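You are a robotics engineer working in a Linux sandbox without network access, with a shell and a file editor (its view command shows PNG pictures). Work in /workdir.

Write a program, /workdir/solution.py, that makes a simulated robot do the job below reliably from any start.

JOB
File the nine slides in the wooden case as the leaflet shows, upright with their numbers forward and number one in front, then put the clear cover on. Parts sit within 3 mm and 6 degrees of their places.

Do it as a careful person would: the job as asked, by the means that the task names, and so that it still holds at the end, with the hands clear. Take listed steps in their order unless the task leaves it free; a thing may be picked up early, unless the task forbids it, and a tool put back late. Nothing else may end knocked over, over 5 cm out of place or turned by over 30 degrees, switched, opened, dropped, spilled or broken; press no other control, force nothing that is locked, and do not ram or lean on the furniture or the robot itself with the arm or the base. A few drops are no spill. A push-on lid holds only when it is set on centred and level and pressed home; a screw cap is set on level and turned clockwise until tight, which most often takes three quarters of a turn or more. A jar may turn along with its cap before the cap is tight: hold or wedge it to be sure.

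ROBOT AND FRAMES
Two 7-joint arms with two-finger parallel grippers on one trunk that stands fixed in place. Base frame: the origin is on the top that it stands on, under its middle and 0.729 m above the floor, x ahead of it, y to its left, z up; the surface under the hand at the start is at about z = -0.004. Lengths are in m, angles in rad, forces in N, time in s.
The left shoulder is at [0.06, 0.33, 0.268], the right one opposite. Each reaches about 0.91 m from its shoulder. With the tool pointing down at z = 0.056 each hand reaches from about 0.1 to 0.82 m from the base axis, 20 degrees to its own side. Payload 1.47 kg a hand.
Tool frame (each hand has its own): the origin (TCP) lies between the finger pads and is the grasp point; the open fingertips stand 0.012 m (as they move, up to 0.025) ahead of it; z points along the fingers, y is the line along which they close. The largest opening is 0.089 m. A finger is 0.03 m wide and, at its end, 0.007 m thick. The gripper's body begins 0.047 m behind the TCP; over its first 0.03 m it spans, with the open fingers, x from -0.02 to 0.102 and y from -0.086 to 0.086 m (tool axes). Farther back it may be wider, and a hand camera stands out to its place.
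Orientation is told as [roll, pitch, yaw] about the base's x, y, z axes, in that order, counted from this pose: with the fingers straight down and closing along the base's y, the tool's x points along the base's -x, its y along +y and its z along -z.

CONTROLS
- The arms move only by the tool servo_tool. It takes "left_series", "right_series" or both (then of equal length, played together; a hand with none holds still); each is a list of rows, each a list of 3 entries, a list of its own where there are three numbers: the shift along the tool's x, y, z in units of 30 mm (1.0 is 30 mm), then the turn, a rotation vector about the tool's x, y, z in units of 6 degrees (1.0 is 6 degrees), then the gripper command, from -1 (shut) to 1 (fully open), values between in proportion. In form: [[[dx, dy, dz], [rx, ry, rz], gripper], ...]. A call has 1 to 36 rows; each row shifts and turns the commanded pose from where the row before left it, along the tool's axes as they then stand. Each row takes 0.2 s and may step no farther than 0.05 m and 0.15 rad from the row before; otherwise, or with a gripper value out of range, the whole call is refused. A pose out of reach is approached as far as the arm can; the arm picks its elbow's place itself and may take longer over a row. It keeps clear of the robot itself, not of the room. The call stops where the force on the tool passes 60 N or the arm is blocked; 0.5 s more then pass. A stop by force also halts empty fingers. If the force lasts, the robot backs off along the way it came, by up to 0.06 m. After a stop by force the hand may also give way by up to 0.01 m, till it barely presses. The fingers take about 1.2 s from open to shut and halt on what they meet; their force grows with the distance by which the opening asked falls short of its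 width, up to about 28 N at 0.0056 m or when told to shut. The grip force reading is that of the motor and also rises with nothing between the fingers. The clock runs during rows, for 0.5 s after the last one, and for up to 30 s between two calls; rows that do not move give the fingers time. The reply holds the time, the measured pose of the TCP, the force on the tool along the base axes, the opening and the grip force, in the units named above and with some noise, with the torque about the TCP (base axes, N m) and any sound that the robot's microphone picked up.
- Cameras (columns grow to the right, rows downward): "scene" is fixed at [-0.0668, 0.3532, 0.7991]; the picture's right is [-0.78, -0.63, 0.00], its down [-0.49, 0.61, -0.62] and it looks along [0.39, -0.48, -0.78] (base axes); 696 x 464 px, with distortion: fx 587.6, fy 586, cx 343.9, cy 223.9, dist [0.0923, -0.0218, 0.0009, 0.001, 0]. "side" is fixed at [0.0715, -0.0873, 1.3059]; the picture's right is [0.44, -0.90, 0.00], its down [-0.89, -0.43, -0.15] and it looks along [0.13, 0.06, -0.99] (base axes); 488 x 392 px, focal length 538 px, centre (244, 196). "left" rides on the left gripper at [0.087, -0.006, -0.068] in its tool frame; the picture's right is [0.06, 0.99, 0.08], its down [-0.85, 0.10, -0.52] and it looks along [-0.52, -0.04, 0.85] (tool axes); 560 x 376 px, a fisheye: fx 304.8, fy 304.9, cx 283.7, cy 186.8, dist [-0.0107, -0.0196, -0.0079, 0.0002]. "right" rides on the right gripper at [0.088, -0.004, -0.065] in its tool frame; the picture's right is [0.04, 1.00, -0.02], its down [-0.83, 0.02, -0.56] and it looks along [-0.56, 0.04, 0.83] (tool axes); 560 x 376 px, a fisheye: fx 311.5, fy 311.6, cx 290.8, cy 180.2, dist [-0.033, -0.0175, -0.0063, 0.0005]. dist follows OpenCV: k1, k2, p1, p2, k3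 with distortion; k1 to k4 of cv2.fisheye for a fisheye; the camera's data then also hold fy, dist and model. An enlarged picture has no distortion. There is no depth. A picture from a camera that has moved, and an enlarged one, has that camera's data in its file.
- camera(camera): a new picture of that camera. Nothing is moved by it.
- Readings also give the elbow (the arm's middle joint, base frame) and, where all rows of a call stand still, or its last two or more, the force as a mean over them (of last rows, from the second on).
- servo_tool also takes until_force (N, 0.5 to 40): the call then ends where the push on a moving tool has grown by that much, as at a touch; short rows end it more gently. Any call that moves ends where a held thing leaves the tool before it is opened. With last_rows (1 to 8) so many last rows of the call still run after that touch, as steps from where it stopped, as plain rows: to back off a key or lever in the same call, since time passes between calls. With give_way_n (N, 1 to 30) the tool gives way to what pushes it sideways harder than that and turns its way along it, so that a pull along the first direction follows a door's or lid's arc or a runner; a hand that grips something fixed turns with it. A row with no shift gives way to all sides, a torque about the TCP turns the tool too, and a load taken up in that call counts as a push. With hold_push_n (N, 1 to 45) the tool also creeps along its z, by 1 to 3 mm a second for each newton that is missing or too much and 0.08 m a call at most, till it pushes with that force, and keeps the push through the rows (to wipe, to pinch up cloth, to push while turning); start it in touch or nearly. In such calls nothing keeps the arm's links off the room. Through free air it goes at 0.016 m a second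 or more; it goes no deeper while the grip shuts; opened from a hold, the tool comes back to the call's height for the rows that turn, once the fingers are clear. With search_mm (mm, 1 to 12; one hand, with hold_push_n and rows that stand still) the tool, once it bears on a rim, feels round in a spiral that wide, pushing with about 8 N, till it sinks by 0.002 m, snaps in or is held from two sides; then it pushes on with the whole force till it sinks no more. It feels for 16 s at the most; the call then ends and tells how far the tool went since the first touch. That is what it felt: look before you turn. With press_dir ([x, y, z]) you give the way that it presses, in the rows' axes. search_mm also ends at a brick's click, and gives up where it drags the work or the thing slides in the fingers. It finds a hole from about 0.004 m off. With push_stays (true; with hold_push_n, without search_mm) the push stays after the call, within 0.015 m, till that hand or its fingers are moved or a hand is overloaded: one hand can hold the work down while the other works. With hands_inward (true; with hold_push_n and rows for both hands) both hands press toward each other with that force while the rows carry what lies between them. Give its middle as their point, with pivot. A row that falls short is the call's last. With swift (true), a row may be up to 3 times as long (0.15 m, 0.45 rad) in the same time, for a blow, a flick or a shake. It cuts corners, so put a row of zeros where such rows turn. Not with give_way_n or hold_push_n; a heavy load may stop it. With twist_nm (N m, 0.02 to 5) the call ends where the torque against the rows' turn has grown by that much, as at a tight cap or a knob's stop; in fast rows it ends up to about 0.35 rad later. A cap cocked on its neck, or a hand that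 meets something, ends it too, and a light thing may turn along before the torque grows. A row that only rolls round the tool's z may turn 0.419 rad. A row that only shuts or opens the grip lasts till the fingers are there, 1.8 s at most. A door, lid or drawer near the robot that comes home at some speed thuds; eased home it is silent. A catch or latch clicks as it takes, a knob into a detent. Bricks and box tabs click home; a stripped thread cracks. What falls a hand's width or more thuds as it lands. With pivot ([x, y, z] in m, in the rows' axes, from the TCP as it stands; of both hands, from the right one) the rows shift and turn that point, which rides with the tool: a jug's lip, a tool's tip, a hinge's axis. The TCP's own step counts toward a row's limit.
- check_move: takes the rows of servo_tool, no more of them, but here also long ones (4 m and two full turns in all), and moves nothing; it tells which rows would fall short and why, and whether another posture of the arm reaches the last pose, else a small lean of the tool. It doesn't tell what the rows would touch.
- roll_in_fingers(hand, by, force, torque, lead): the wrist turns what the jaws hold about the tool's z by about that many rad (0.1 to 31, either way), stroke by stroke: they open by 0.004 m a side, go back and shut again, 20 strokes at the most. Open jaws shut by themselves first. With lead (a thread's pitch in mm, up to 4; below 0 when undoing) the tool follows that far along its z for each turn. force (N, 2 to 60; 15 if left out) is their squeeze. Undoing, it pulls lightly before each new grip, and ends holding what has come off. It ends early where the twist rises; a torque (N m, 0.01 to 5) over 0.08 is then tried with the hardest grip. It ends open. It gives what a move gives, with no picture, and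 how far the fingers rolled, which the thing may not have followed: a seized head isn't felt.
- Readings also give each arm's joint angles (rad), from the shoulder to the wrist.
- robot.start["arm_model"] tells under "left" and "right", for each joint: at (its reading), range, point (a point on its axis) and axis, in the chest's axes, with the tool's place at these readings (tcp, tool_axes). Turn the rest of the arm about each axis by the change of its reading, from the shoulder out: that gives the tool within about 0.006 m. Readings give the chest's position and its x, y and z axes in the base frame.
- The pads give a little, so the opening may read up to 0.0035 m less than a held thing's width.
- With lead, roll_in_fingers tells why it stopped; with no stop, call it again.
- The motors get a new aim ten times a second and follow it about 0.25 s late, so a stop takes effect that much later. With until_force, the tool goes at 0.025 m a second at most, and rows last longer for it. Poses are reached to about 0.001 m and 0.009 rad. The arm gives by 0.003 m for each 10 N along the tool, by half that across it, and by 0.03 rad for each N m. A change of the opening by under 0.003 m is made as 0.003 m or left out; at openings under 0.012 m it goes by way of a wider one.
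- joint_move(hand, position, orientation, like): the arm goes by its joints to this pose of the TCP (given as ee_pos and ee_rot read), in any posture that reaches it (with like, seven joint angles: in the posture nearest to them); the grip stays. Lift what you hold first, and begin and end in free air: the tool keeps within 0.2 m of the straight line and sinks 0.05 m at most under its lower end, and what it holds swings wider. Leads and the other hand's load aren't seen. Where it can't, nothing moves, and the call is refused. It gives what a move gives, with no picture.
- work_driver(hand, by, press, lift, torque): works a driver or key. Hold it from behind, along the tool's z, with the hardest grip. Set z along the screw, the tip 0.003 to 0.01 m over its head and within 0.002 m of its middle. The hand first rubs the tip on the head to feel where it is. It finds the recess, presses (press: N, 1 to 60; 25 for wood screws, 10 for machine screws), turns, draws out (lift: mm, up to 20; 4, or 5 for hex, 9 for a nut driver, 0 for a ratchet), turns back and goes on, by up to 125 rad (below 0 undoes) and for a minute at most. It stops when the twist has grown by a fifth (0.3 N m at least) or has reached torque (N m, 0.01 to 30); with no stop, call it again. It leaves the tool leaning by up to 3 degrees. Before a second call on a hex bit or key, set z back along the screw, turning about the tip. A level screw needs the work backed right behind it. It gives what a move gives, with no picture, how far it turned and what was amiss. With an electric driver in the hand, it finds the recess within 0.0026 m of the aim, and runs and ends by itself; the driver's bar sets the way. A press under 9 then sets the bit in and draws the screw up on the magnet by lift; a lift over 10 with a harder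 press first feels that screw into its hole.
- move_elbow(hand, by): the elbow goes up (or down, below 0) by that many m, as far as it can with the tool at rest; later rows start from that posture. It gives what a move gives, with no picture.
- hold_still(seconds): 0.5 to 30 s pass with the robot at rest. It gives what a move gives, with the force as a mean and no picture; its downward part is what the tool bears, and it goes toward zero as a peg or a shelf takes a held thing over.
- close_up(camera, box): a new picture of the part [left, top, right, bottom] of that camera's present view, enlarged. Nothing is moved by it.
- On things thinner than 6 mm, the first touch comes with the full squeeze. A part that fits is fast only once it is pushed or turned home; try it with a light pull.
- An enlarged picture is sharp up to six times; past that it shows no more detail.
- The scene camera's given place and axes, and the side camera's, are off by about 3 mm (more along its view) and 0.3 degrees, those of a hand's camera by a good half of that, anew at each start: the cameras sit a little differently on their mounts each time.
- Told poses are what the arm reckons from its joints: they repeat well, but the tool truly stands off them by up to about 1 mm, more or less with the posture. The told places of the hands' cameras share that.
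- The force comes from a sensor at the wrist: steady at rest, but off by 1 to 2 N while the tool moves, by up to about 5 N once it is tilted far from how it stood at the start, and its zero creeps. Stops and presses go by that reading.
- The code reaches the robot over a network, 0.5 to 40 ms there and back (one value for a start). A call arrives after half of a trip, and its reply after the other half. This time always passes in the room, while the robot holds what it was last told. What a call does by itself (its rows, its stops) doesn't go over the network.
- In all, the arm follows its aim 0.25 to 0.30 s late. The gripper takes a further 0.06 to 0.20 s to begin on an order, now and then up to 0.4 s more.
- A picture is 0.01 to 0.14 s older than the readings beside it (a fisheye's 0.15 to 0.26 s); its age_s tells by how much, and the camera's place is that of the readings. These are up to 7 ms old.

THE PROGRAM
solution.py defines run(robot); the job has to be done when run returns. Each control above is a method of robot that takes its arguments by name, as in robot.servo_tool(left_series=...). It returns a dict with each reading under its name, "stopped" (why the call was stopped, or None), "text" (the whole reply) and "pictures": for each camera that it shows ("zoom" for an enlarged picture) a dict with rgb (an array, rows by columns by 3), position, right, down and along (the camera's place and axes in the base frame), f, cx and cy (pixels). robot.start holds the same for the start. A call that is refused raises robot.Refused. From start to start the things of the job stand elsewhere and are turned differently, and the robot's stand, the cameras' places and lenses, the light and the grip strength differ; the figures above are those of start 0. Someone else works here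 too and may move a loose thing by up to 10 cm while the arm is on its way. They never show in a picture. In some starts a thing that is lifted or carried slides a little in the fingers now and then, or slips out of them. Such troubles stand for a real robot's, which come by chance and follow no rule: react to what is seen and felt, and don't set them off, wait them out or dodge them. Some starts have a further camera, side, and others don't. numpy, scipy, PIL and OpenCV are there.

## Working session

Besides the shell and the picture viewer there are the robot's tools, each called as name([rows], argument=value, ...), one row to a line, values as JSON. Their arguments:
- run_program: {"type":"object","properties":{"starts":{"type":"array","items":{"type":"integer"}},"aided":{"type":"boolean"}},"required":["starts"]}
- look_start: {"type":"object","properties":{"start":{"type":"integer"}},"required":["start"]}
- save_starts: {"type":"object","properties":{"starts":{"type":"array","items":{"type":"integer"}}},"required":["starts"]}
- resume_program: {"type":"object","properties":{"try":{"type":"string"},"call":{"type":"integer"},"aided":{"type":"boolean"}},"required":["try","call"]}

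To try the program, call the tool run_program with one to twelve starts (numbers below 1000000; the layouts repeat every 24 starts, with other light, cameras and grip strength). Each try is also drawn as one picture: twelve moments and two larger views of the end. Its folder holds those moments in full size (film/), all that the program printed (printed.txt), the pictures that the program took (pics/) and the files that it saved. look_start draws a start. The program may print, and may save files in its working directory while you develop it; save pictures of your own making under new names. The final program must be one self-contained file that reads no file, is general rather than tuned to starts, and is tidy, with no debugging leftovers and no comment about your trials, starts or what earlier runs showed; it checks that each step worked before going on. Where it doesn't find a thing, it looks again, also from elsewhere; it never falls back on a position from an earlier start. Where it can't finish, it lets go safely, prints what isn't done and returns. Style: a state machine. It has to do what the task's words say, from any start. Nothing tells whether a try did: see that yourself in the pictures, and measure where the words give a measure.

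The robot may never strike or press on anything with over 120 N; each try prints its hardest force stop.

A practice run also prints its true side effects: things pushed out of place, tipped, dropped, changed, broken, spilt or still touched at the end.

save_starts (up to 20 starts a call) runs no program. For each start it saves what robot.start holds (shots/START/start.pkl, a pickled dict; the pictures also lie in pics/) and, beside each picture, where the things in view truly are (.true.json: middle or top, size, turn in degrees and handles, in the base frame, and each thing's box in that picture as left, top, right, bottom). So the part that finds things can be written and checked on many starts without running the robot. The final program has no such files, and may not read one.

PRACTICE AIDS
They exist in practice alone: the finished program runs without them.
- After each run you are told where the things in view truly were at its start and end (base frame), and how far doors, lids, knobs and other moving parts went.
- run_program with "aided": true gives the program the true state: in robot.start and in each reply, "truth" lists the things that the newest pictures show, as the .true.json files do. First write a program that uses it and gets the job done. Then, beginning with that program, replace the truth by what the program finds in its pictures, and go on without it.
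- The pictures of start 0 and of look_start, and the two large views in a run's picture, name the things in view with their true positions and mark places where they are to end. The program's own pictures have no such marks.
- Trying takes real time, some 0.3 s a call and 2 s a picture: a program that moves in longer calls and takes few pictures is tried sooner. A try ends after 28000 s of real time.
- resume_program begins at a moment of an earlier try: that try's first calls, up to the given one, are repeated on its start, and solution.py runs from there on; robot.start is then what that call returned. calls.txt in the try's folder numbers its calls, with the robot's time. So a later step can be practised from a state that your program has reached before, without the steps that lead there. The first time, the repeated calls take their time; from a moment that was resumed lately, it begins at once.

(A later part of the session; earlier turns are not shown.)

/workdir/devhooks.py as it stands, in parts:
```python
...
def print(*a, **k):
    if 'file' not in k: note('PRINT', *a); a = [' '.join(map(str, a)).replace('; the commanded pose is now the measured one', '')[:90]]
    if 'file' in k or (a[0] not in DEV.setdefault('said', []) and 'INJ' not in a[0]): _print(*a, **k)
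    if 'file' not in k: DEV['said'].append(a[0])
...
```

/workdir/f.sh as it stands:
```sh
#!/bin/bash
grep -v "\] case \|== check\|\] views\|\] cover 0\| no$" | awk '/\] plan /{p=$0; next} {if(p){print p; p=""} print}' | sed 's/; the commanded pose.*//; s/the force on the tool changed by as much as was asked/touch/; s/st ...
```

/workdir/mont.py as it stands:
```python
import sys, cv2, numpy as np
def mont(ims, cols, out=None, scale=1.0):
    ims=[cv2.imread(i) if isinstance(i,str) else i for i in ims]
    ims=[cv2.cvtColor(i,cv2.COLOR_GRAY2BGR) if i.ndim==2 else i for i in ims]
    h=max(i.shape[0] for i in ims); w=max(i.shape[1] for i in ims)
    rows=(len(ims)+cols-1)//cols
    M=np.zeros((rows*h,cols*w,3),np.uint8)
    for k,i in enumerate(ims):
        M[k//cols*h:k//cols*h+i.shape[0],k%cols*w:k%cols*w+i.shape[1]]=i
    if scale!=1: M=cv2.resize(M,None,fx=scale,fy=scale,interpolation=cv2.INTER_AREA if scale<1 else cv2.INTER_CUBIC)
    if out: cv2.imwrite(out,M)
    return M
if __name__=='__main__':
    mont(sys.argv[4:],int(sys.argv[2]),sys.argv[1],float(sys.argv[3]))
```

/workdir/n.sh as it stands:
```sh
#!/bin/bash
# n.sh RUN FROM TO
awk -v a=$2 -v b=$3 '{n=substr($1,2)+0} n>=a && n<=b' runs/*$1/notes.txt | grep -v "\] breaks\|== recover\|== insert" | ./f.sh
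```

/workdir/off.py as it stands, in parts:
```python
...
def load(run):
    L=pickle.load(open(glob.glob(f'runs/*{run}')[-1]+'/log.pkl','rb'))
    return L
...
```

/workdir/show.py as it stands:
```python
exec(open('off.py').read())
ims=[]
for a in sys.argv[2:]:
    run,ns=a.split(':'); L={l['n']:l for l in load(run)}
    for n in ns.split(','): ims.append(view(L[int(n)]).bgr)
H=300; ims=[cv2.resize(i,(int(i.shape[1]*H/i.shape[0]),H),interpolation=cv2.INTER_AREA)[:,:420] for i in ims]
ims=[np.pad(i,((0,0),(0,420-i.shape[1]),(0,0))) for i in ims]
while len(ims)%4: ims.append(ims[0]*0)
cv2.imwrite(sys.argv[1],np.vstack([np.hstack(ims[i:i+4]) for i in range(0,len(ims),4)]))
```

resume_program(try="runs/027_start113", call=365, aided=true)

```text
start 113: the program ran to its end; ended at 1013 s after 267 calls; force stops 0; side effects: wj slide black was dropped, not set down; picture: runs/028_start113/film.png
truly, at the start (base frame, m): wooden slide case middle [0.263, -0.012, 0.014], turned -88.0 degrees; red lecture slide middle [0.191, 0.167, 0.02], turned -88.0 degrees; yellow lecture slide middle [0.351, -0.212, 0.02], turned -79.0 degrees; blue lecture slide middle [0.27, -0.227, 0.02], turned -88.0 degrees; white lecture slide middle [0.273, 0.07, 0.02], turned -85.0 degrees; green lecture slide middle [0.193, 0.086, 0.02], turned 92.0 degrees; orange lecture slide middle [0.273, 0.161, 0.02], turned 99.0 degrees; black lecture slide middle [0.313, 0.086, 0.02], turned -82.0 degrees; pink lecture slide middle [0.301, 0.163, 0.02], turned -102.0 degrees; teal lecture slide middle [0.215, -0.216, 0.02], turned 104.0 degrees; clear slide cover middle [0.276, -0.121, 0.022], turned -87.0 degrees; lecture slide leaflet middle [0.52, -0.047, 0.123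], turned -91.0 degrees; disc player play key middle [0.569, 0.234, 0.031], slid to -0.0 (shut 0.0, open 0.002); pocket diary middle [0.368, 0.306, -0.002], turned -89.0 degrees; slide sorting board middle [0.264, -0.036, -0.001], turned -88.0 degrees; folded glasses middle [0.614, 0.355, 0.051], turned -58.0 degrees
truly, at the end (base frame, m): wooden slide case middle [0.263, -0.013, 0.014], turned -88.0 degrees; red lecture slide middle [0.191, 0.167, 0.02], turned -88.0 degrees; yellow lecture slide middle [0.351, -0.213, 0.02], turned -79.0 degrees; blue lecture slide middle [0.27, -0.227, 0.02], turned -88.0 degrees; white lecture slide middle [0.246, -0.013, 0.031], turned -88.0 degrees; green lecture slide middle [0.193, 0.086, 0.02], turned 92.0 degrees; orange lecture slide middle [0.273, 0.16, 0.02], turned 99.0 degrees; black lecture slide middle [0.394, 0.016, -0.008], turned -162.0 degrees; pink lecture slide middle [0.315, -0.012, 0.031], turned -88.0 degrees; teal lecture slide middle [0.332, -0.011, 0.031], turned -88.0 degrees; clear slide cover middle [0.276, -0.122, 0.022], turned -87.0 degrees; slide sorting board middle [0.264, -0.036, -0.001], turned -88.0 degrees; lecture slide leaflet middle [0.52, -0.047, 0.123], turned -91.0 degrees; blue folder middle [0.573, -0.44, 0.251], turned -87.0 degrees; stack of papers middle [0.573, -0.438, 0.238], turned -88.0 degrees; black folder middle [0.564, -0.434, 0.226], turned -89.0 degrees
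truly, parts that move: disc player play key slides from 0 (shut) to 2 (open) mm: -0 at the start, -0 to -0 on the way, -0 at the end; radio aerial turns from 0 (shut) to 115 (open) degrees: -0 at the start, -0 to -0 on the way, -0 at the end; radio tuning dial turns from 0 (shut) to 280 (open) degrees: 35 at the start, 35 to 35 on the way, 35 at the end; radio aerial tip slides from 0 (shut) to 170 (open) mm: 0 at the start, 0 to 0 on the way, 0 at the end
take_slide: the fingers did not get hold of it
EXC RuntimeError('too many calls')
filed [9, 8, 4] covered False calls 267
```

```bash
cd /workdir && ./n.sh 028_start113 88 270 | cut -c1-200 | head -90
```

```text
[89] board 0.562 0.535 err(-0.5 0.7 0.3 | 0.0) err(-0.9 -1.4 0.3 | -0.2)
[89] slide 0.757 0.755 seen 0.92 orange(-0.9 0.3 1.5 | 179.7) OK
[89] slide 0.675 0.665 seen 0.994 black(-0.6 -0.1 0.6 | -3.7) tilt 92/90 OK
[89] slide 0.674 0.657 seen 0.966 green(-0.4 -0.2 2.2 | 180.0) OK
[89] == read_slide t=690 left
[89] plan left 4.658 room -1.593 -21.19 w 0.048 [-21.9 16. -0. ] lean 0.037 yaw 0.308
[92] fit [0.84] 0.814 seen 0.943 black(0.6 1.0 -0.7 | -6.8) tilt 91/90
[95] fit [0.77, 0.73] 0.691 seen 0.974 black(-0.4 0.2 0.9 | 132.6) tilt 91/90
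[95] == take_slide t=707 left
[95] plan left 5.717 room -0.22 -21.363 w 0.048 [ 21.9 -16. 0. ] lean 0.03 yaw 0.304
[104] fit [0.74, 0.82, 0.79] 0.762 seen 0.983 black(0.0 0.2 0.1 | 147.5) tilt 91/90
[107] stop in row 21 (left hand): touch
[108] stop in row 3 (left hand): touch
[108] at grip [ 0.04 0.58 -4.11] [-0.1 0.9 1.1] 4.135
[110] PRINT take_slide: the fingers did not get hold of it
[112] == take_slide t=732 left
[112] plan left 6.391 room -1.486 -15.886 w 0.048 [ 21.9 -24. 0. ] lean 0.021 yaw 0.307
[121] fit [0.71, 0.69, 0.76] 0.671 seen 0.987 black(-0.0 0.3 0.3 | 118.5) tilt 91/90
[124] stop in row 20 (left hand): touch
[125] stop in row 3 (left hand): touch
[125] at grip [ 0.19 -0.4 -7.91] [-0.6 1.1 1.3] 7.917
[127] PRINT take_slide: the fingers did not get hold of it
[129] == survey t=758 left [ 0.26 0.15 -0. ]
[142] board 0.546 0.504 err(-0.9 -1.4 0.3 | -0.2) err(-1.0 -1.5 0.3 | -0.2)
[142] slide 0.753 0.741 seen 1.0 orange(-0.9 0.4 1.3 | 180.0) OK
[142] slide 0.714 0.712 seen 1.0 red(-1.4 -0.4 1.7 | -0.3) OK
[142] slide 0.678 0.615 seen 1.0 green(-0.8 0.1 1.8 | 179.8) OK
[142] == take_slide t=779 left
[142] plan right 6.612 room -0.473 -22.348 w 0.048 [ 21.9 -16. 0. ] lean 0.018 yaw 0.307
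[157] fit [0.77, 0.83, 0.85] 0.756 seen 0.99 black(0.1 0.3 1.1 | 142.0) tilt 91/90
[160] stop in row 21 (right hand): touch
[161] stop in row 4 (right hand): touch
[161] at grip [-0.34 0.58 -3.43] [0. 0. 0.7] 3.464
[163] PRINT take_slide: the fingers did not get hold of it
[165] == survey t=830 right [ 0.26 -0.17 -0. ]
[178] board 0.605 0.558 err(-1.0 -1.5 1.1 | -0.2) err(-0.5 0.7 1.1 | -0.0)
[178] slide 0.866 0.846 seen 1.0 yellow(-0.0 0.1 1.5 | 0.5) OK
[178] slide 0.798 0.775 seen 1.0 blue(-0.2 -1.1 1.0 | 0.2) OK
[178] == take_slide t=852 right
[178] plan left 7.177 room -0.77 -21.992 w 0.048 [ 21.9 -16. 0. ] lean 0.017 yaw 0.309
[189] fit [0.79, 0.72, 0.78] 0.717 seen 0.985 black(-0.2 0.3 0.4 | 145.8) tilt 91/90
[192] stop in row 20 (left hand): touch
[193] stop in row 5 (left hand): touch
[194] stop in row 3 (left hand): touch
[194] at grip [ 0.41 0.2 -4. ] [0. 0.1 1.5] 4.011
[196] PRINT take_slide: the fingers did not get hold of it
[198] == survey t=889 left [ 0.26 -0.01 -0. ]
[211] board 0.521 0.519 err(-0.5 0.7 0.3 | -0.0) err(-0.7 -1.3 0.3 | -0.2)
[211] slide 0.676 0.578 seen 0.914 black(-0.6 0.3 1.0 | 14.0) tilt 96/90 OK
[211] slide 0.667 0.623 seen 1.0 green(-0.6 0.3 1.6 | 179.6) OK
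[211] == take_slide t=909 left
[211] plan right 7.446 room -1.765 -15.439 w 0.048 [ 21.9 -24. 0. ] lean 0.026 yaw 0.305
[226] fit [0.79, 0.83, 0.84] 0.764 seen 0.99 black(0.1 0.3 1.1 | 147.3) tilt 91/90
[229] stop in row 20 (right hand): touch
[230] stop in row 4 (right hand): touch
[230] at grip [-0.49 0.49 -7.74] [0.3 0.6 0.4] 7.759
[232] PRINT take_slide: the fingers did not get hold of it
[236] == survey t=965 left [ 0.26 0.29 -0. ]
[249] board 0.506 0.475 err(-0.7 -1.3 0.3 | -0.2) err(-0.6 -2.0 0.3 | -0.2)
[249] slide 0.803 0.789 seen 0.672 orange(-0.8 -0.3 1.7 | -179.4) OK
[249] slide 0.726 0.707 seen 0.808 red(-1.1 -0.9 2.4 | -0.1) OK
[249] == take_slide t=984 left
[249] plan left 7.914 room -0.139 -21.852 w 0.048 [ 21.9 -16. 0. ] lean 0.021 yaw 0.308
[258] fit [0.77, 0.75, 0.8] 0.729 seen 0.979 black(0.0 0.2 0.3 | 136.4) tilt 91/90
[261] stop in row 21 (left hand): touch
[262] stop in row 3 (left hand): touch
[262] at grip [-0.16 1.24 -3.92] [-0.4 0.6 0.9] 4.018
[264] PRINT take_slide: the fingers did not get hold of it
[264] Traceback (most recent call last):
[264] PRINT EXC RuntimeError('too many calls')
[267] {'name': 'black lecture slide', 'centre': [0.394, 0.016, -0.008], 'size': [0.048, 0.003, 0.048], 'yaw': -162.0, 'tilt': 90, 'foot_top_
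```

```bash
cd /workdir && for r in 022 025 026; do for d in runs/${r}_*; do echo -n "$d hand_overs: $(grep -c '== hand_over' $d/notes.txt) fails: $(grep -c 'PRINT hand_over' $d/notes.txt) nohold: $(grep -c 'not get hold' $d/notes.txt) ; "; done; echo; done; ./n.sh 026_start15 715 740 | cut -c1-200; echo; ./n.sh 026_start4 640 662 | cut -c1-200; echo; grep -h "\] shut 0.0[3-5]" -B1 runs/026_*/notes.txt | grep -v "^--" | ./f.sh | paste - - | cut -c1-150
```

```text
runs/022_start10 hand_overs: 7 fails: 0 nohold: 0 ; runs/022_start21 hand_overs: 5 fails: 0 nohold: 3 ; runs/022_start32 hand_overs: 7 fails: 0 nohold: 1 ; runs/022_start33 hand_overs: 6 fails: 1 nohold: 0 ; 
runs/025_start1 hand_overs: 8 fails: 0 nohold: 1 ; runs/025_start13 hand_overs: 3 fails: 0 nohold: 0 ; runs/025_start15 hand_overs: 2 fails: 1 nohold: 4 ; runs/025_start7 hand_overs: 6 fails: 0 nohold: 0 ; 
runs/026_start1 hand_overs: 0 fails: 0 nohold: 29 ; runs/026_start15 hand_overs: 8 fails: 1 nohold: 0 ; runs/026_start4 hand_overs: 7 fails: 1 nohold: 0 ; runs/026_start9 hand_overs: 2 fails: 0 nohold: 0 ; 
[716] fit [0.82] 0.752 seen 0.931 blue(0.7 1.1 -1.1 | -20.0) tilt 91/90
[719] fit [0.79, 0.8] 0.709 seen 0.943 blue(0.2 0.9 -0.4 | -137.7) tilt 91/90
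[719] == take_slide t=1104 left
[719] plan left 2.079 room 4.369 82.849 w 0.048 [ 21.96 -16. 0. ] lean 0.012 yaw 1.449
[728] fit [0.77, 0.77, 0.69] 0.723 seen 0.966 blue(0.1 0.7 -0.2 | -153.2) tilt 91/90
[731] at grip [-0.06 -0.48 1.69] [0. 1. 4.2] -1.638
[732] eased [-0.63 0.61 1. ] [-0.1 -0.4 -0.1]
[733] shut 0.047 [ 0.9 -0.3 2.3]
[734] == hand_over t=1127 left
[734] meeting [ 0.33 -0.05 0.13] 0.003 [ 0. 24. 30.32] [ 0.8 -0.06 -0.03 2.53 1.48 0.53 2.63] [ 0.55 -0.42 -0. 2.85 1.28 0.68 -0.49]
[736] stopped: joint_move stopped (left hand): the held thing left the tool
[736] PRINT hand_over: stopped (left hand): the held thing left the tool
[738] == survey t=1136 left [ 0.34 -0.03 -0. ]

[640] fit [0.84] 0.802 seen 1.0 yellow(-0.4 0.6 -0.3 | 6.6) tilt 99/97
[643] fit [0.8, 0.79] 0.768 seen 1.0 yellow(-0.6 0.4 0.5 | 177.7) tilt 99/97
[643] == take_slide t=947 left
[643] plan left 1.987 room 4.167 92.203 w 0.05 [21.63 0. 0. ] lean 0.157 yaw 1.461
[652] fit [0.79, 0.77, 0.75] 0.673 seen 1.0 yellow(-0.8 0.2 0.8 | 176.6) tilt 98/97
[655] at grip [0.04 0.67 3.42] [-0.7 1.3 3.4] -3.111
[656] eased [0.09 0.79 2.42] [-0.1 0.2 -0.3]
[657] shut 0.05 [-1. 0.9 2.5]
[658] == hand_over t=971 left
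[658] meeting [ 0.33 -0.05 0.13] 0.003 [ 0. 0. 31.47] [ 0.84 -0.11 -0.02 2.57 1.48 0.5 1.09] [ 0.49 -0.37 -0. 2.78 1.23 0.72 -0.48]
[660] stopped: joint_move stopped (left hand): the held thing left the tool
[660] PRINT hand_over: stopped (left hand): the held thing left the tool
[662] == survey t=976 left [ 0.32 -0.03 0. ]

[174] eased [ 0.02 -0.18 2.52] [ 0.4 -0.2 -0.2]	[175] shut 0.048 [-0.2 1.3 2.7]
[218] eased [ 0. -1.36 -3.09] [0. 0. 0.1]	[219] shut 0.048 [-0.3 -0.3 3.4]
[300] eased [-0.33 0.23 3.26] [-0.2 0.1 0.1]	[301] shut 0.048 [-1.3 2.6 4.9]
[341] eased [-0.39 0.72 2.2 ] [ 0. 0. -0.1]	[342] shut 0.048 [ 0.1 0. -0.1]
[563] eased [0.51 0.4 1.03] [ 0.2 0. -0.1]	[564] shut 0.048 [-0.1 0.8 3.7]
[646] eased [ 0.67 -0.25 3.81] [ 0.2 -0.2 0. ]	[647] shut 0.048 [ 0.2 0. -0.1]
[660] at grip [ 0.52 -0.02 0.67] [ 0. -0.1 -0.1] 0.849	[661] shut 0.048 [ 0.2 -0.1 0.1]
[732] eased [-0.63 0.61 1. ] [-0.1 -0.4 -0.1]	[733] shut 0.047 [ 0.9 -0.3 2.3]
[775] eased [ 0.14 -0.46 2.87] [0.2 0. 0. ]	[776] shut 0.048 [-1.4 4.6 4.3]
[918] eased [-0.33 0.09 3.29] [0.3 0.5 1.1]	[919] shut 0.048 [-0.7 0.2 3.6]
[137] at grip [ 0.03 -0.52 0.71] [ 0.3 0.8 -0.4] 0.881	[138] shut 0.05 [ 0.3 0.8 -0.1]
[267] eased [0.23 0.3 3.37] [-0.3 0. -0.2]	[268] shut 0.05 [-0.2 0. -0.1]
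[283] at grip [-0.27 0.49 -0.22] [0.1 0.2 0. ] 0.603	[284] shut 0.05 [-1.9 1.6 0.4]
[476] eased [0.16 0.12 2.94] [0. 0. 0.2]	[477] shut 0.05 [ 0.1 -0.1 0.5]
[492] at grip [-0.33 -0.35 0.66] [ 0.6 0. -0.1] 0.812	[493] shut 0.05 [-0.2 -0.6 0.1]
[566] eased [ 0.53 -0.88 2.6 ] [ 0.1 -0.2 -0.2]	[567] shut 0.05 [ 0.1 -0.1 0.1]
[580] at grip [ 0.06 -0.46 0.1 ] [-0.2 0.3 -0.1] 0.47	[581] shut 0.05 [-0.1 0.5 0. ]
[656] eased [0.09 0.79 2.42] [-0.1 0.2 -0.3]	[657] shut 0.05 [-1. 0.9 2.5]
[694] eased [0.05 0.92 1.41] [-0.2 0. 0.1]	[695] shut 0.05 [-0.1 0.4 3.3]
[708] at grip [-1.18 -0.4 -0.14] [0.3 0. 0. ] 1.254	[709] shut 0.05 [ 0.2 -0.2 0.3]
[816] eased [-0.15 -0.08 3.27] [0.1 0.3 0.2]	[817] shut 0.05 [-0.8 -3.6 0.6]
[321] eased [ 0.12 -0.86 2.02] [ 0.5 -0.3 0.3]	[322] shut 0.048 [ 0.2 -0.2 0.3]
[503] eased [-0.08 0.21 1.03] [-0.3 0.1 0. ]	[504] shut 0.048 [1.1 0.9 2.9]
```

```bash
cd /workdir && ./n.sh 026_start1 103 240 | grep -v "\] slide\|board" | cut -c1-170; python3 - <<'E'
import pickle
L=pickle.load(open('/workdir/runs/026_start1/log.pkl','rb'))
print([(l['n'],l['tag']) for l in L if 100<l['n']<240])
E
```

```text
[103] PRINT insert_slide: INJ 9 0.8
[105] == survey t=145 right [ 0.37 -0.06 0. ]
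[118] == read_slide t=165 right
[118] plan left 0.922 room 5.727 31.355 w 0.003 [ 0. -30.69 0. ] lean 0.611 yaw -3.063
[123] fit [0.12] 0.081 seen 0.632 red(-3.9 -63.8 19.2 | -91.6) tilt 39/0
[126] fit [0.03, 0.2] 0.102 seen 0.687 red(-5.3 -59.1 18.8 | -90.9) tilt 141/0
[126] == read_slide t=184 left
[126] plan left -0.039 room 18.363 111.006 w 0.003 [ 0. 0. 30.69] lean 0.007 yaw 1.645
[129] fit [0.86] 0.827 seen 0.736 red(0.6 0.5 0.1 | 0.1)
[132] fit [0.84, 0.73] 0.732 seen 0.81 red(0.8 0.4 0.6 | -0.0)
[132] label 1 [0.98 0.63]
[132] == read_slide t=193 left
[132] plan left -0.048 room 18.174 146.761 w 0.003 [ 0. 0. 30.69] lean 0.001 yaw 1.578
[135] fit [0.86] 0.797 seen 0.897 black(0.2 -0.7 0.3 | 179.4)
[138] fit [0.84, 0.9] 0.853 seen 0.876 black(0.2 -0.6 0.4 | -0.3)
[138] label 7 [0.99 0.63]
[138] == read_slide t=200 left
[138] plan left -0.048 room 18.233 143.52 w 0.003 [ 0. 0. 30.69] lean 0.001 yaw 1.74
[141] fit [0.77] 0.725 seen 0.874 orange(0.0 -0.1 0.3 | -0.0)
[144] fit [0.73, 0.82] 0.76 seen 0.879 orange(-0.0 -0.2 -0.0 | -0.1)
[144] label 6 [0.98 0.85]
[144] == read_slide t=207 left
[144] plan left -0.048 room 11.715 88.243 w 0.003 [ 0. 0. 30.69] lean 0.001 yaw 1.4
[147] fit [0.82] 0.774 seen 0.874 yellow(0.8 0.2 0.5 | 0.1)
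[147] label 2 [0.98 0.72]
[147] == read_slide t=211 left
[147] plan left -0.05 room 8.223 61.137 w 0.003 [ 0. 0. 30.69] lean 0.0 yaw 1.629
[150] fit [0.87] 0.838 seen 0.885 white(0.7 -0.2 1.0 | -179.8)
[153] fit [0.85, 0.84] 0.842 seen 0.879 white(0.8 0.0 0.5 | 0.2)
[153] label 4 [0.98 0.58]
[153] == read_slide t=218 left
[153] plan left -0.045 room 18.394 34.668 w 0.003 [ 0. 0. 30.69] lean 0.003 yaw 1.712
[156] fit [0.84] 0.786 seen 0.879 green(0.3 -0.2 -0.1 | -179.8)
[156] label 5 [0.97 0.8 ]
[156] == read_slide t=222 left
[156] plan left 2.201 room 3.349 -18.566 w 0.048 [-21.11 5.66 -0. ] lean 0.228 yaw 0.744
[159] fit [0.83] 0.8 seen 1.0 teal(0.2 0.4 -0.0 | 58.7) tilt 79/78
[159] label 9 [0.97 0.78]
[159] == take_slide t=229 left
[159] plan left 3.481 room 2.617 -19.675 w 0.048 [-21.11 5.66 -0. ] lean 0.227 yaw 0.746
[168] fit [0.77, 0.79, 0.78] 0.747 seen 0.985 teal(0.1 -0.0 0.4 | 59.2) tilt 79/78
[171] at grip [-0.23 -0.1 3.06] [0.7 0.7 1.9] -3.023
[172] eased [-0.27 -0.04 2.64] [1. 0.5 0.3]
[173] shut 0.0 [-0.3 0.4 0.6]
[175] PRINT take_slide: the fingers did not get hold of it
[177] == take_slide t=256 left
[177] plan left 3.894 room 0.199 -18.092 w 0.048 [-21.11 0. 5.66] lean 0.37 yaw -0.748
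[186] fit [0.38, 0.64, 0.44] 0.46 seen 0.979 teal(-0.8 0.1 5.2 | 61.2) tilt 78/77
[186] PRINT take_slide: it is no longer where it was
[187] == survey t=270 left [ 0.43 -0.03 0. ]
[200] == read_slide t=292 left
[200] plan left 4.855 room -2.863 -17.152 w 0.048 [-21.86 0. -16. ] lean 0.302 yaw 2.495
[205] fit [0.82] 0.789 seen 1.0 teal(1.0 -0.1 -0.2 | 39.8) tilt 78/77
[205] label 9 [0.97 0.78]
[205] == take_slide t=307 left
[205] plan left 6.027 room -2.878 -17.224 w 0.048 [-21.86 0. -16. ] lean 0.28 yaw 2.496
[214] fit [0.79, 0.84, 0.78] 0.783 seen 1.0 teal(0.8 -0.2 0.1 | 37.8) tilt 77/77
[217] stop in row 13 (left hand): touch
[218] stop in row 3 (left hand): touch
[218] at grip [ -0.48 0.26 -43.38] [0.1 1.1 1.4] 43.383
[220] PRINT take_slide: the fingers did not get hold of it
[222] == take_slide t=332 left
[222] plan left 6.384 room -2.708 -20.828 w 0.048 [-21.86 0. -8. ] lean 0.287 yaw -0.648
[233] fit [0.79, 0.75, 0.71] 0.703 seen 0.937 teal(0.8 -0.3 0.2 | 38.5) tilt 78/77
[236] stop in row 16 (left hand): touch
[237] stop in row 3 (left hand): touch
[237] at grip [ -1.28 -0.36 -31.51] [0.4 0.4 1.1] 31.534
[239] PRINT take_slide: the fingers did not get hold of it
[(108, 'survey'), (113, 'survey'), (118, 'survey'), (123, 'read_slide'), (126, 'read_slide'), (129, 'read_slide'), (132, 'read_slide'), (135, 'read_slide'), (138, 'read_slide'), (141, 'read_slide'), (144, 'read_slide'), (147, 'read_slide'), (150, 'read_slide'), (153, 'read_slide'), (156, 'read_slide'), (159, 'read_slide'), (162, 'take_slide'), (165, 'take_slide'), (168, 'take_slide'), (180, 'take_slide'), (183, 'take_slide'), (186, 'take_slide'), (190, 'survey'), (195, 'survey'), (200, 'survey'), (205, 'read_slide'), (208, 'take_slide'), (211, 'take_slide'), (214, 'take_slide'), (227, 'take_slide'), (230,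 'take_slide'), (233, 'take_slide')]
```

```bash
cd /workdir && cat off.py; python3 show.py v/a.png 026_start1:108,113,118,159,168,186,195,205,214,10,42,233
```

```text
import pickle,glob,sys,time
from mont import mont
for f in sorted(glob.glob('src/p*.py')): exec(compile(open(f).read(),f,'exec'))
np.set_printoptions(suppress=True,linewidth=200,precision=2)
def load(run):
    L=pickle.load(open(glob.glob(f'runs/*{run}')[-1]+'/log.pkl','rb'))
    return L
def view(l,corr=None):
    p=dict(l['pic']); p['rgb']=cv2.imdecode(p['jpg'],1)[...,::-1]; h=l['hand']; r=l['read']
    if h not in('left','right'): return View(p)
    tool=Pose(r[h+'_ee_pos'],Rotation.from_euler('xyz',r[h+'_ee_rot']).as_matrix()@TOOL_DOWN)
    v=View(p,corr or (Pose(*l['corr']) if l['corr'] else Pose(np.zeros(3))),finger_boxes(tool,r[h+'_grip_width'],2.5*MM)); v.tool=tool; v.bgr=p['rgb'][...,::-1].copy(); v.l=l; v.width=r[h+'_grip_width']
    return v
def true_case(l):
    t=l['truth']['wooden slide case']; s=t['size'][1]/0.198
    return Pose([*t['centre'][:2],(t['foot_top_z'][0]+t['centre'][2]-0.018*s+t['foot_top_z'][1]-0.036*s)/3],turn_z(np.radians(t['yaw']+90)),s)
def draw(fit,k=1):
    out=[]
    for t in fit.traces:
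        im=cv2.resize(t.view.bgr,None,fx=k,fy=k,interpolation=cv2.INTER_CUBIC)
        u=(t.view.project(fit.pose.world(t.points))+0.5)*k-0.5
        for p,w in zip(u,t.weight): cv2.circle(im,(int(p[0]*16),int(p[1]*16)),20,(0,int(255*w),int(255*(1-w))),-1,cv2.LINE_AA,4)
        out.append(im)
    return outTraceback (most recent call last):
  File "/workdir/show.py", line 5, in <module>
    for n in ns.split(','): ims.append(view(L[int(n)]).bgr)
                                            ~^^^^^^^^
KeyError: 10
```

View /workdir/v/a.png

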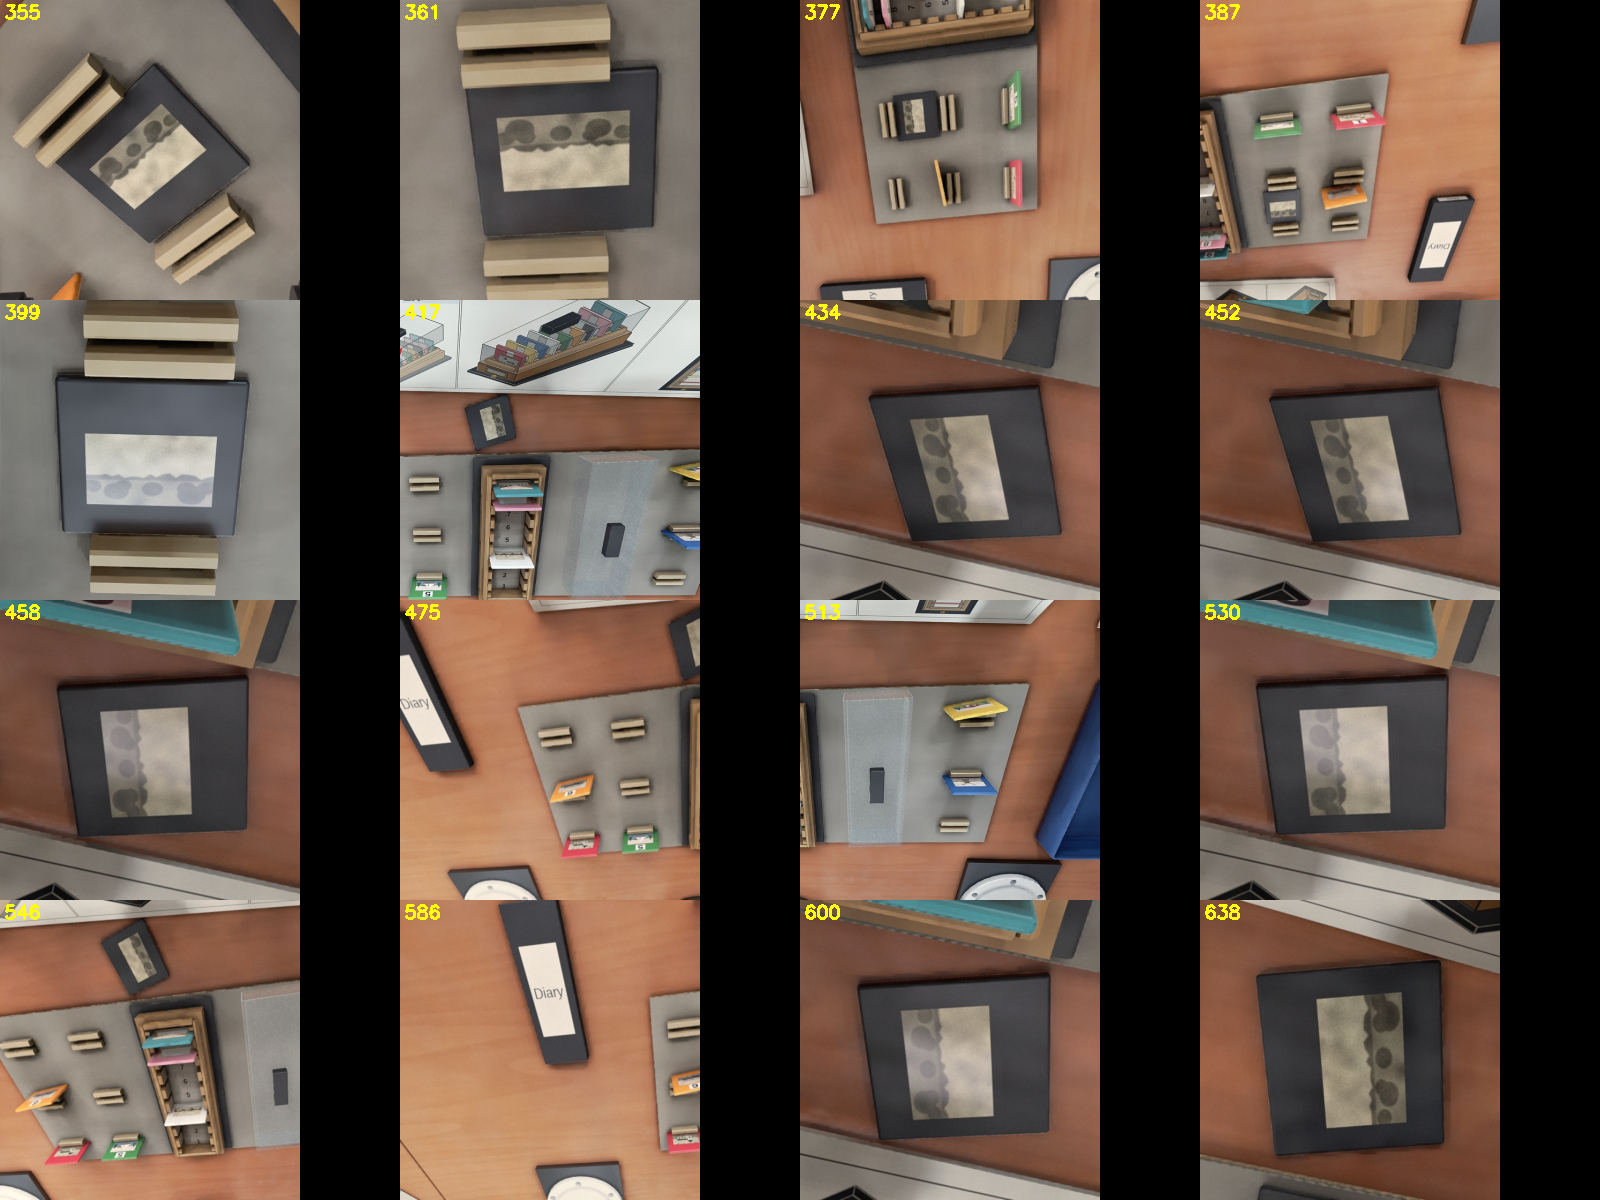

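```bash
cd /workdir && python3 show.py v/b.png 026_start1:108,113,118,159,168,186,195,214 && python3 - <<'E'
import json,glob,numpy as np
for s in range(24):
    T={}
    for f in glob.glob(f'/workdir/shots/{s}/pics/*.true.json'):
        d=json.load(open(f)); d=d if isinstance(d,list) else d.get('things',d)
        for t in d: T[t['name']]=t
    l,b=T.get('lecture slide leaflet'),T.get('slide sorting board')
    if l and b:
        a=np.radians(b['yaw']+90); R=np.array([[np.cos(a),-np.sin(a)],[np.sin(a),np.cos(a)]])
        d=(np.array(l['centre'][:2])-b['centre'][:2])@R
        print(s,'gap %.0f'%((d[0]-min(l['size'][:2])/2-min(b['size'][:2])/2)*1e3),'y %.0f'%(d[1]*1e3),'dyaw',l['yaw']-b['yaw'],l['size'],end=' | ' if s%2==0 else '\n')
E
```

```text
3 gap 63 y -53 dyaw 0.0 [0.42, 0.193, 0.265]
6 gap 42 y -24 dyaw 5.0 [0.42, 0.193, 0.265] | 9 gap 70 y -42 dyaw 1.0 [0.42, 0.193, 0.265]
```

View /workdir/v/b.png

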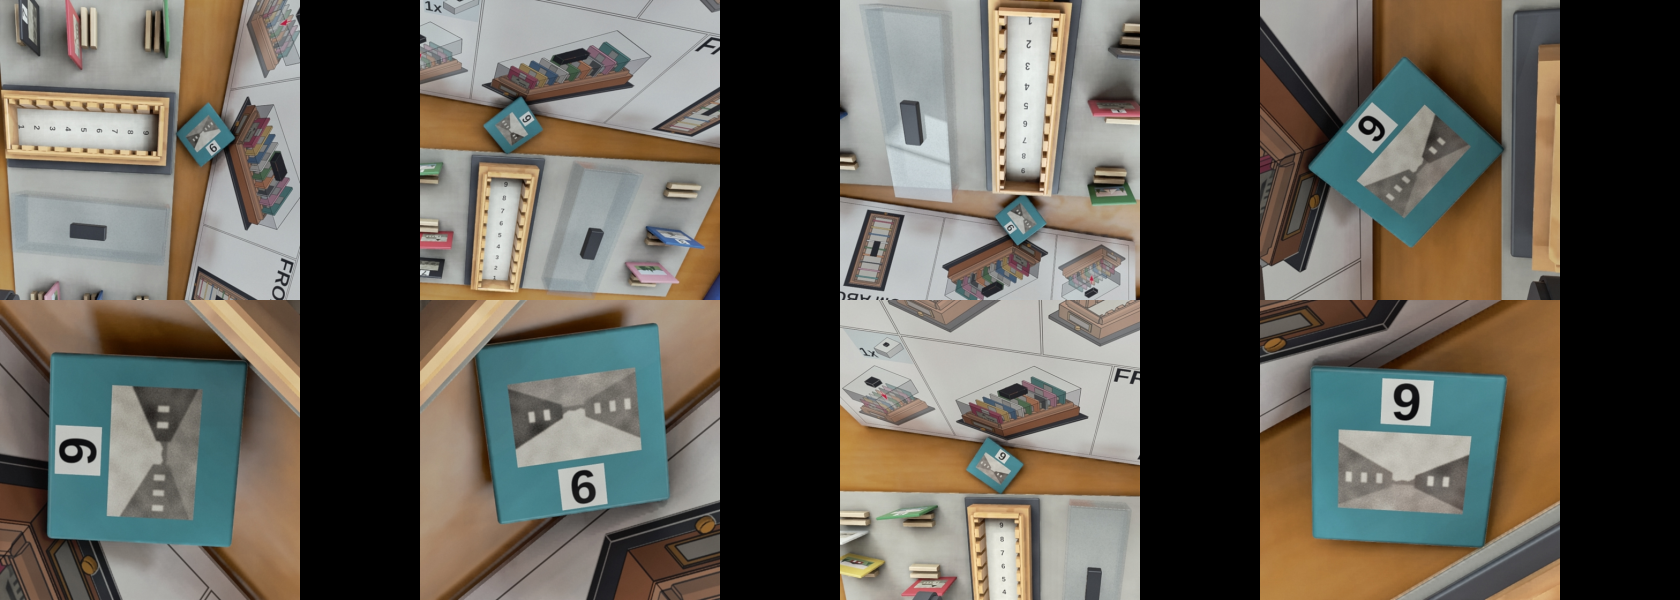

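```bash
cd /workdir && sed -n 42,92p src/p2_view.py; grep -n "^def \|^class " src/p3_fit.py src/p4_things.py | cut -d: -f2- | tr '\n' ';' | cut -c1-2500; echo; awk '/^def find_board/,/^def find_cover|^def standing|^def find_standing/' src/p4_things.py | head -50
```

```text
    def pixels(self, q):
        """Pixels of points given in the camera's frame."""
        r = np.hypot(q[..., 0], q[..., 1]) + 1e-12
        if self.model == "fisheye":
            t = np.arctan2(r, q[..., 2])
            t = t * np.polyval([*self.dist[::-1], 1], np.minimum(t * t, 1.5))
        else:
            t = r / np.maximum(q[..., 2], 1e-6)
            if self.dist is not None:
                t = t * np.polyval([self.dist[1], self.dist[0], 1], np.minimum(t * t, 1.5))
        return q[..., :2] * (t / r)[..., None] * self.focal + self.centre


def camera_pose(picture):
    u, _, v = np.linalg.svd(np.array([picture["right"], picture["down"], picture["along"]], float).T)
    return Pose(picture["position"], u @ v)


class View:
    """A picture with its camera's pose and the robot's parts that block it."""

    def __init__(self, picture, correction=Pose(np.zeros(3)), blocks=()):
        self.lens = Lens(picture)
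        self.told = camera_pose(picture)
        self.pose = self.told @ correction
        self.image = cv2.GaussianBlur(np.asarray(picture["rgb"], np.float32) / 255, (0, 0), 0.6)
        self.blocks = list(blocks)

    @property
    def eye(self):
        return self.pose.p

    def project(self, points):
        return self.lens.pixels(self.pose.local(points))

    def at(self, pixels):
        grid = np.clip(pixels, -9, 9999).astype(np.float32).reshape(len(pixels), -1, 2)
        colours = cv2.remap(self.image, grid, None, cv2.INTER_LINEAR, borderMode=cv2.BORDER_REPLICATE)
        return colours.reshape(*pixels.shape[:-1], 3)

    def colours(self, points):
        return self.at(self.project(points))

    def sees(self, points, blocks=()):
        pixels = self.project(points)
        seen = ((pixels > 2) & (pixels < self.lens.size - 3)).all(-1)
        for box in (*self.blocks, *blocks):
            seen &= ~box.hides(points, self.eye)
        return seen


8:def edge(a, b, outward, kind, spacing):;14:def box_outline(low, high, eye, kind, spacing, radius=0.0):;32:class Trace:;76:class Fit:;52:def slot_x(number):;56:def slot_pose(case, number):;60:def case_walls(case):;64:def case_ribs(case):;70:def slide_box(pose, margin=0.0):;74:def ground_box(level):;78:def surroundings(board):;86:def floor_digit_outline(number):;97:def floor_outline():;109:def case_blocks(case, filed):;113:def case_outline(filed):;130:def board_outline(eye):;134:def slide_rim(eye):;138:def slide_outline(eye):;146:def knob_outline(eye):;150:def cover_outline(eye):;154:def has_plain_frame(pose, views, blocks):;170:def read_label(pose, view, blocks=()):;190:class Plan:;226:def edge_map(picture, seen):;239:def best_fit(fits):;243:def distinct(fits, apart):;251:def case_candidates(view, centre, half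, scale):;279:def fit_case(guesses, view, filed):;286:def find_board(view, case):;301:def find_standing_slides(views, centre, half, level, scale):;332:def plain_quadrangles(plan, view, z):;352:def rough_support(pose, views, shifts):;366:def fit_any_way_up(guess, views, spread, blocks=()):;372:def find_fallen_slides(views, centre, half, level, scale, blocks):;394:def solid_ones(fits, solids):;405:def knob_candidates(views, plan, z, scale, count):;419:def find_cover(views, centre, half, level, scale, fallen_too):;435:def calibrate_camera(case, fits, with_scale):;

def find_board(view, case):
    """The board on which the case stands, with its x pointing away from the robot."""
    plan, (length, width, _) = Plan(case.p, (0.26, 0.42), 3 * MM), BOARD[1] * case.scale
    across = edge_map(*plan.picture(view, case.p[2]))
    near = (np.abs(plan.points(0) - case.p)[..., :2] < 0.12).all(-1)

    def score_at(yaw):
        ways = yaw + np.arange(4) * np.pi / 2
        sides = [plan.mean(across(way), way, (distance, 0, 2 * MM, extent, 1))
                 for way, (distance, extent) in zip(ways, 2 * [(length, width), (width, length)])]
        return np.sqrt(np.maximum(sides, 0) + 0.1).sum(0) * near
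    (p, yaw), = plan.best(score_at, np.radians(np.arange(-30, 31, 1.0)), 1, 0.01, case.p[2])
    return Pose(p, turn_z(yaw), case.scale)


def find_standing_slides(views, centre, half, level, scale):
```

```bash
cd /workdir && cat src/p3_fit.py | sed -n 1,144p; cat ed.py
```

```text
# ---------------------------------------------------------------- fitting outlines to pictures
# An outline is an array with one row for each sample: its point, its tangent, its outward
# direction (all in the thing's own frame) and the kind of contrast expected there.

ANY, FAINT, WOOD, DARK = range(4)


def edge(a, b, outward, kind, spacing):
    count = max(2, int(np.linalg.norm(b - a) / spacing))
    points = a + (np.arange(count)[:, None] + 0.5) / count * (b - a)
    return np.hstack([points, np.tile(np.r_[unit(b - a), outward, kind], (count, 1))])


def box_outline(low, high, eye, kind, spacing, radius=0.0):
    """The silhouette of a box with rounded edges as it is seen from eye."""
    bounds, rows = {-1: low + radius, 1: high - radius}, [np.zeros((0, 10))]
    for k in range(3):
        i, j = (k + 1) % 3, (k + 2) % 3
        for si in (-1, 1):
            for sj in (-1, 1):
                a = bounds[-1].copy()
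                a[i], a[j] = bounds[si][i], bounds[sj][j]
                if (si * (eye - a)[i] > 0) != (sj * (eye - a)[j] > 0):
                    b = a.copy()
                    b[k] = bounds[1][k]
                    outward = unit(np.cross(b - a, eye - a))
                    outward *= np.sign(si * outward[i] + sj * outward[j])
                    rows.append(edge(a + radius * outward, b + radius * outward, outward, kind, spacing))
    return np.vstack(rows)


class Trace:
    """The contrast that one view shows across each visible sample of an outline."""

    def __init__(self, view, pose, outline, offsets, blocks=()):
        rows = outline(pose.local(view.eye))
        self.view, self.offsets, self.total = view, offsets, len(rows)
        rows = rows[view.sees(pose.world(rows[:, :3]), blocks)]
        self.points, self.tangents, self.kinds = rows[:, :3], rows[:, 3:6], rows[:, 9].astype(int)
        self.pixels, along, out = (view.project(pose.world(self.points + 1e-4 * way))
                                   for way in (0, rows[:, 3:6], rows[:, 6:9]))
        tangent = unit(along - self.pixels)
        self.normals = tangent[:, ::-1] * [1, -1]
        self.normals *= np.sign(((out - self.pixels) * self.normals).sum(1))[:, None]
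        self.density = view.lens.focal[0] / view.pose.local(pose.world(self.points))[:, 2]
        self.strength = np.zeros((len(rows), len(offsets)))
        if len(rows):
            centres = self.pixels[:, None] + (self.density[:, None] * offsets)[..., None] * self.normals[:, None]
            gap = (np.maximum(0.9, 0.6 * self.density * (offsets[1] - offsets[0]))[:, None] * self.normals)[:, None]
            run = (np.clip(0.5 * MM * self.density, 0.7, 3)[:, None] * tangent)[:, None]
            inner, outer = (sum(view.at(centres + side * gap + k * run) for k in (-1, 0, 1)) / 3 for side in (-1, 1))
            step = inner - outer
            size = np.linalg.norm(step, axis=-1)
            contrast = np.choose(self.kinds[:, None],
                                 [size, 2 * size, 1.5 * (step[..., 0] - step[..., 2]), -1.7 * step.mean(-1)])
            self.strength = np.maximum(contrast, 0) / (0.5 + (inner + outer).mean(-1) / 2)

    def moves(self, pose, camera=None):
        """How far each sample moves across its edge (m) when the thing, or the camera, has this pose."""
        pixels = self.view.lens.pixels((camera or self.view.pose).local(pose.world(self.points)))
        return ((pixels - self.pixels) * self.normals).sum(1) / self.density

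    def peaks(self, expected, radius):
        """Offset and weight of the best edge near the expected offset of each sample."""
        s = self.strength
        is_peak = (s[:, 1:-1] >= s[:, :-2]) & (s[:, 1:-1] > s[:, 2:])
        near = np.exp(-0.5 * ((self.offsets[1:-1] - expected[:, None]) / radius) ** 2)
        best = np.argmax(is_peak * s[:, 1:-1] * near, axis=1) + 1
        index = np.arange(len(s))
        before, peak, after = s[index, best - 1], s[index, best], s[index, best + 1]
        fraction = np.clip(0.5 * (before - after) / (before - 2 * peak + after - 1e-9), -0.5, 0.5)
        weight = peak ** 2 / (peak ** 2 + 0.07 ** 2) * is_peak[index, best - 1]
        return self.offsets[best] + fraction * (self.offsets[1] - self.offsets[0]), weight


class Fit:
    """The pose near a guess at which an outline agrees best with the views.

    spread gives how far the guess may be off: shifts, turns (in the thing's axes) and scale.
    support is the share of the visible outline that lies on an edge, seen the share visible."""

    def __init__(self, guess, outline, views, spread, blocks=(), reach=None):
        spread = np.array(spread, float)
        self.pose, self.traces, self.support, self.supports, self.seen = guess, [], 0.0, [0.0], 0.0
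        reach = reach or spread[:3].max() + 1.5 * MM
        total = np.zeros(7)
        for search, span in ((True, reach), (False, 1.5 * MM)):
            offsets = np.linspace(-span, span, 2 * int(np.clip(span / (0.15 * MM), 12, 40)) + 1)
            traces = [Trace(view, self.pose, outline, offsets, blocks) for view in views]
            self.traces = [trace for trace in traces if len(trace.points) >= 8]
            if not self.traces:
                return
            slopes = [np.array([t.moves(self.pose.nudged(1e-3 * step)) * 1e3 for step in np.diag(spread)]).T
                      for t in self.traces]
            x = self.search(np.vstack(slopes), offsets) if search else np.zeros(7)
            x = self.refine(x, slopes, total, max(0.35 * MM, 1.5 * (offsets[1] - offsets[0])))
            self.pose, total = self.pose.nudged(x * spread), total + x
        self.seen = sum(len(t.points) for t in self.traces) / sum(t.total for t in self.traces)

    def support_of(self, chosen):
        """The support among the samples that chosen(trace) picks."""
        return float(np.concatenate([np.zeros(1)] + [t.weight[chosen(t)] for t in self.traces]).mean())

    def weakest(self, *axes):
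        """The least support among the edges that run along each of these axes."""
        return min(self.support_of(lambda trace: np.abs(trace.tangents[:, axis]) > 0.7) for axis in axes)

    def shows(self, support, each_way):
        """Whether the outline has this support in all, and each_way along two directions at least."""
        return self.support > support and sorted(self.weakest(axis) for axis in range(3))[1] > each_way

    def search(self, slopes, offsets):
        strength = np.vstack([trace.strength for trace in self.traces])
        merit, step = strength / (strength + 0.15), offsets[1] - offsets[0]
        random, best = np.random.default_rng(0), np.zeros((1, 7))
        rows = np.arange(len(merit))
        for width, count in ((1.0, 1500), (0.35, 800), (0.12, 500), (0.04, 300)):
            tried = best[random.integers(len(best), size=count)] + random.uniform(-width, width, (count, 7))
            tried = np.vstack([best, np.clip(tried, -1.2, 1.2)])
            slack = max(0.5, 0.1 * width * len(offsets) / 2)
            soft = ndimage.gaussian_filter1d(ndimage.maximum_filter1d(merit, 1 + 2 * int(slack / 2)), slack)
            soft[:, [0, -1]] = 0
            bins = np.clip(np.rint((tried @ slopes.T - offsets[0]) / step), 0, len(offsets) - 1).astype(int)
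            score = soft[rows, bins].mean(1) - 0.004 * (tried ** 2).sum(1)
            best = tried[np.argsort(-score)[:25]]
        return best[0]

    def refine(self, x, slopes, total, radius):
        for factor in (1.6, 1.3, 1, 1):
            normal, right, agreed = np.eye(7) * 4, -(total + x) * 4, []
            for trace, slope in zip(self.traces, slopes):
                near = factor * max(radius, 0.8 / trace.density.mean())
                offset, weight = trace.peaks(slope @ x, near)
                error = offset - slope @ x
                agreed.append(weight * np.exp(-0.5 * (error / near) ** 2))
                weighted = slope.T * agreed[-1] / near ** 2
                normal, right = normal + weighted @ slope, right + weighted @ error
                trace.found, trace.weight = offset, agreed[-1]
            x = x + np.linalg.solve(normal, right)
        self.supports = [float(weights.mean()) for weights in agreed]
        self.support = float(np.concatenate(agreed).mean())
        return x


def sub(path,a,b,new):
    p=open(path).read(); i=p.index(a); j=p.index(b,i) if b else len(p); open(path,'w').write(p[:i]+new+p[j:])
def rep(path,a,new):
    p=open(path).read(); assert p.count(a)==1,(p.count(a),a); open(path,'w').write(p.replace(a,new))
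G,V,F,T,A,GR,J,D='src/p1_geo.py src/p2_view.py src/p3_fit.py src/p4_things.py src/p5_arm.py src/p6_grip.py src/p7_job.py devhooks.py'.split()
```

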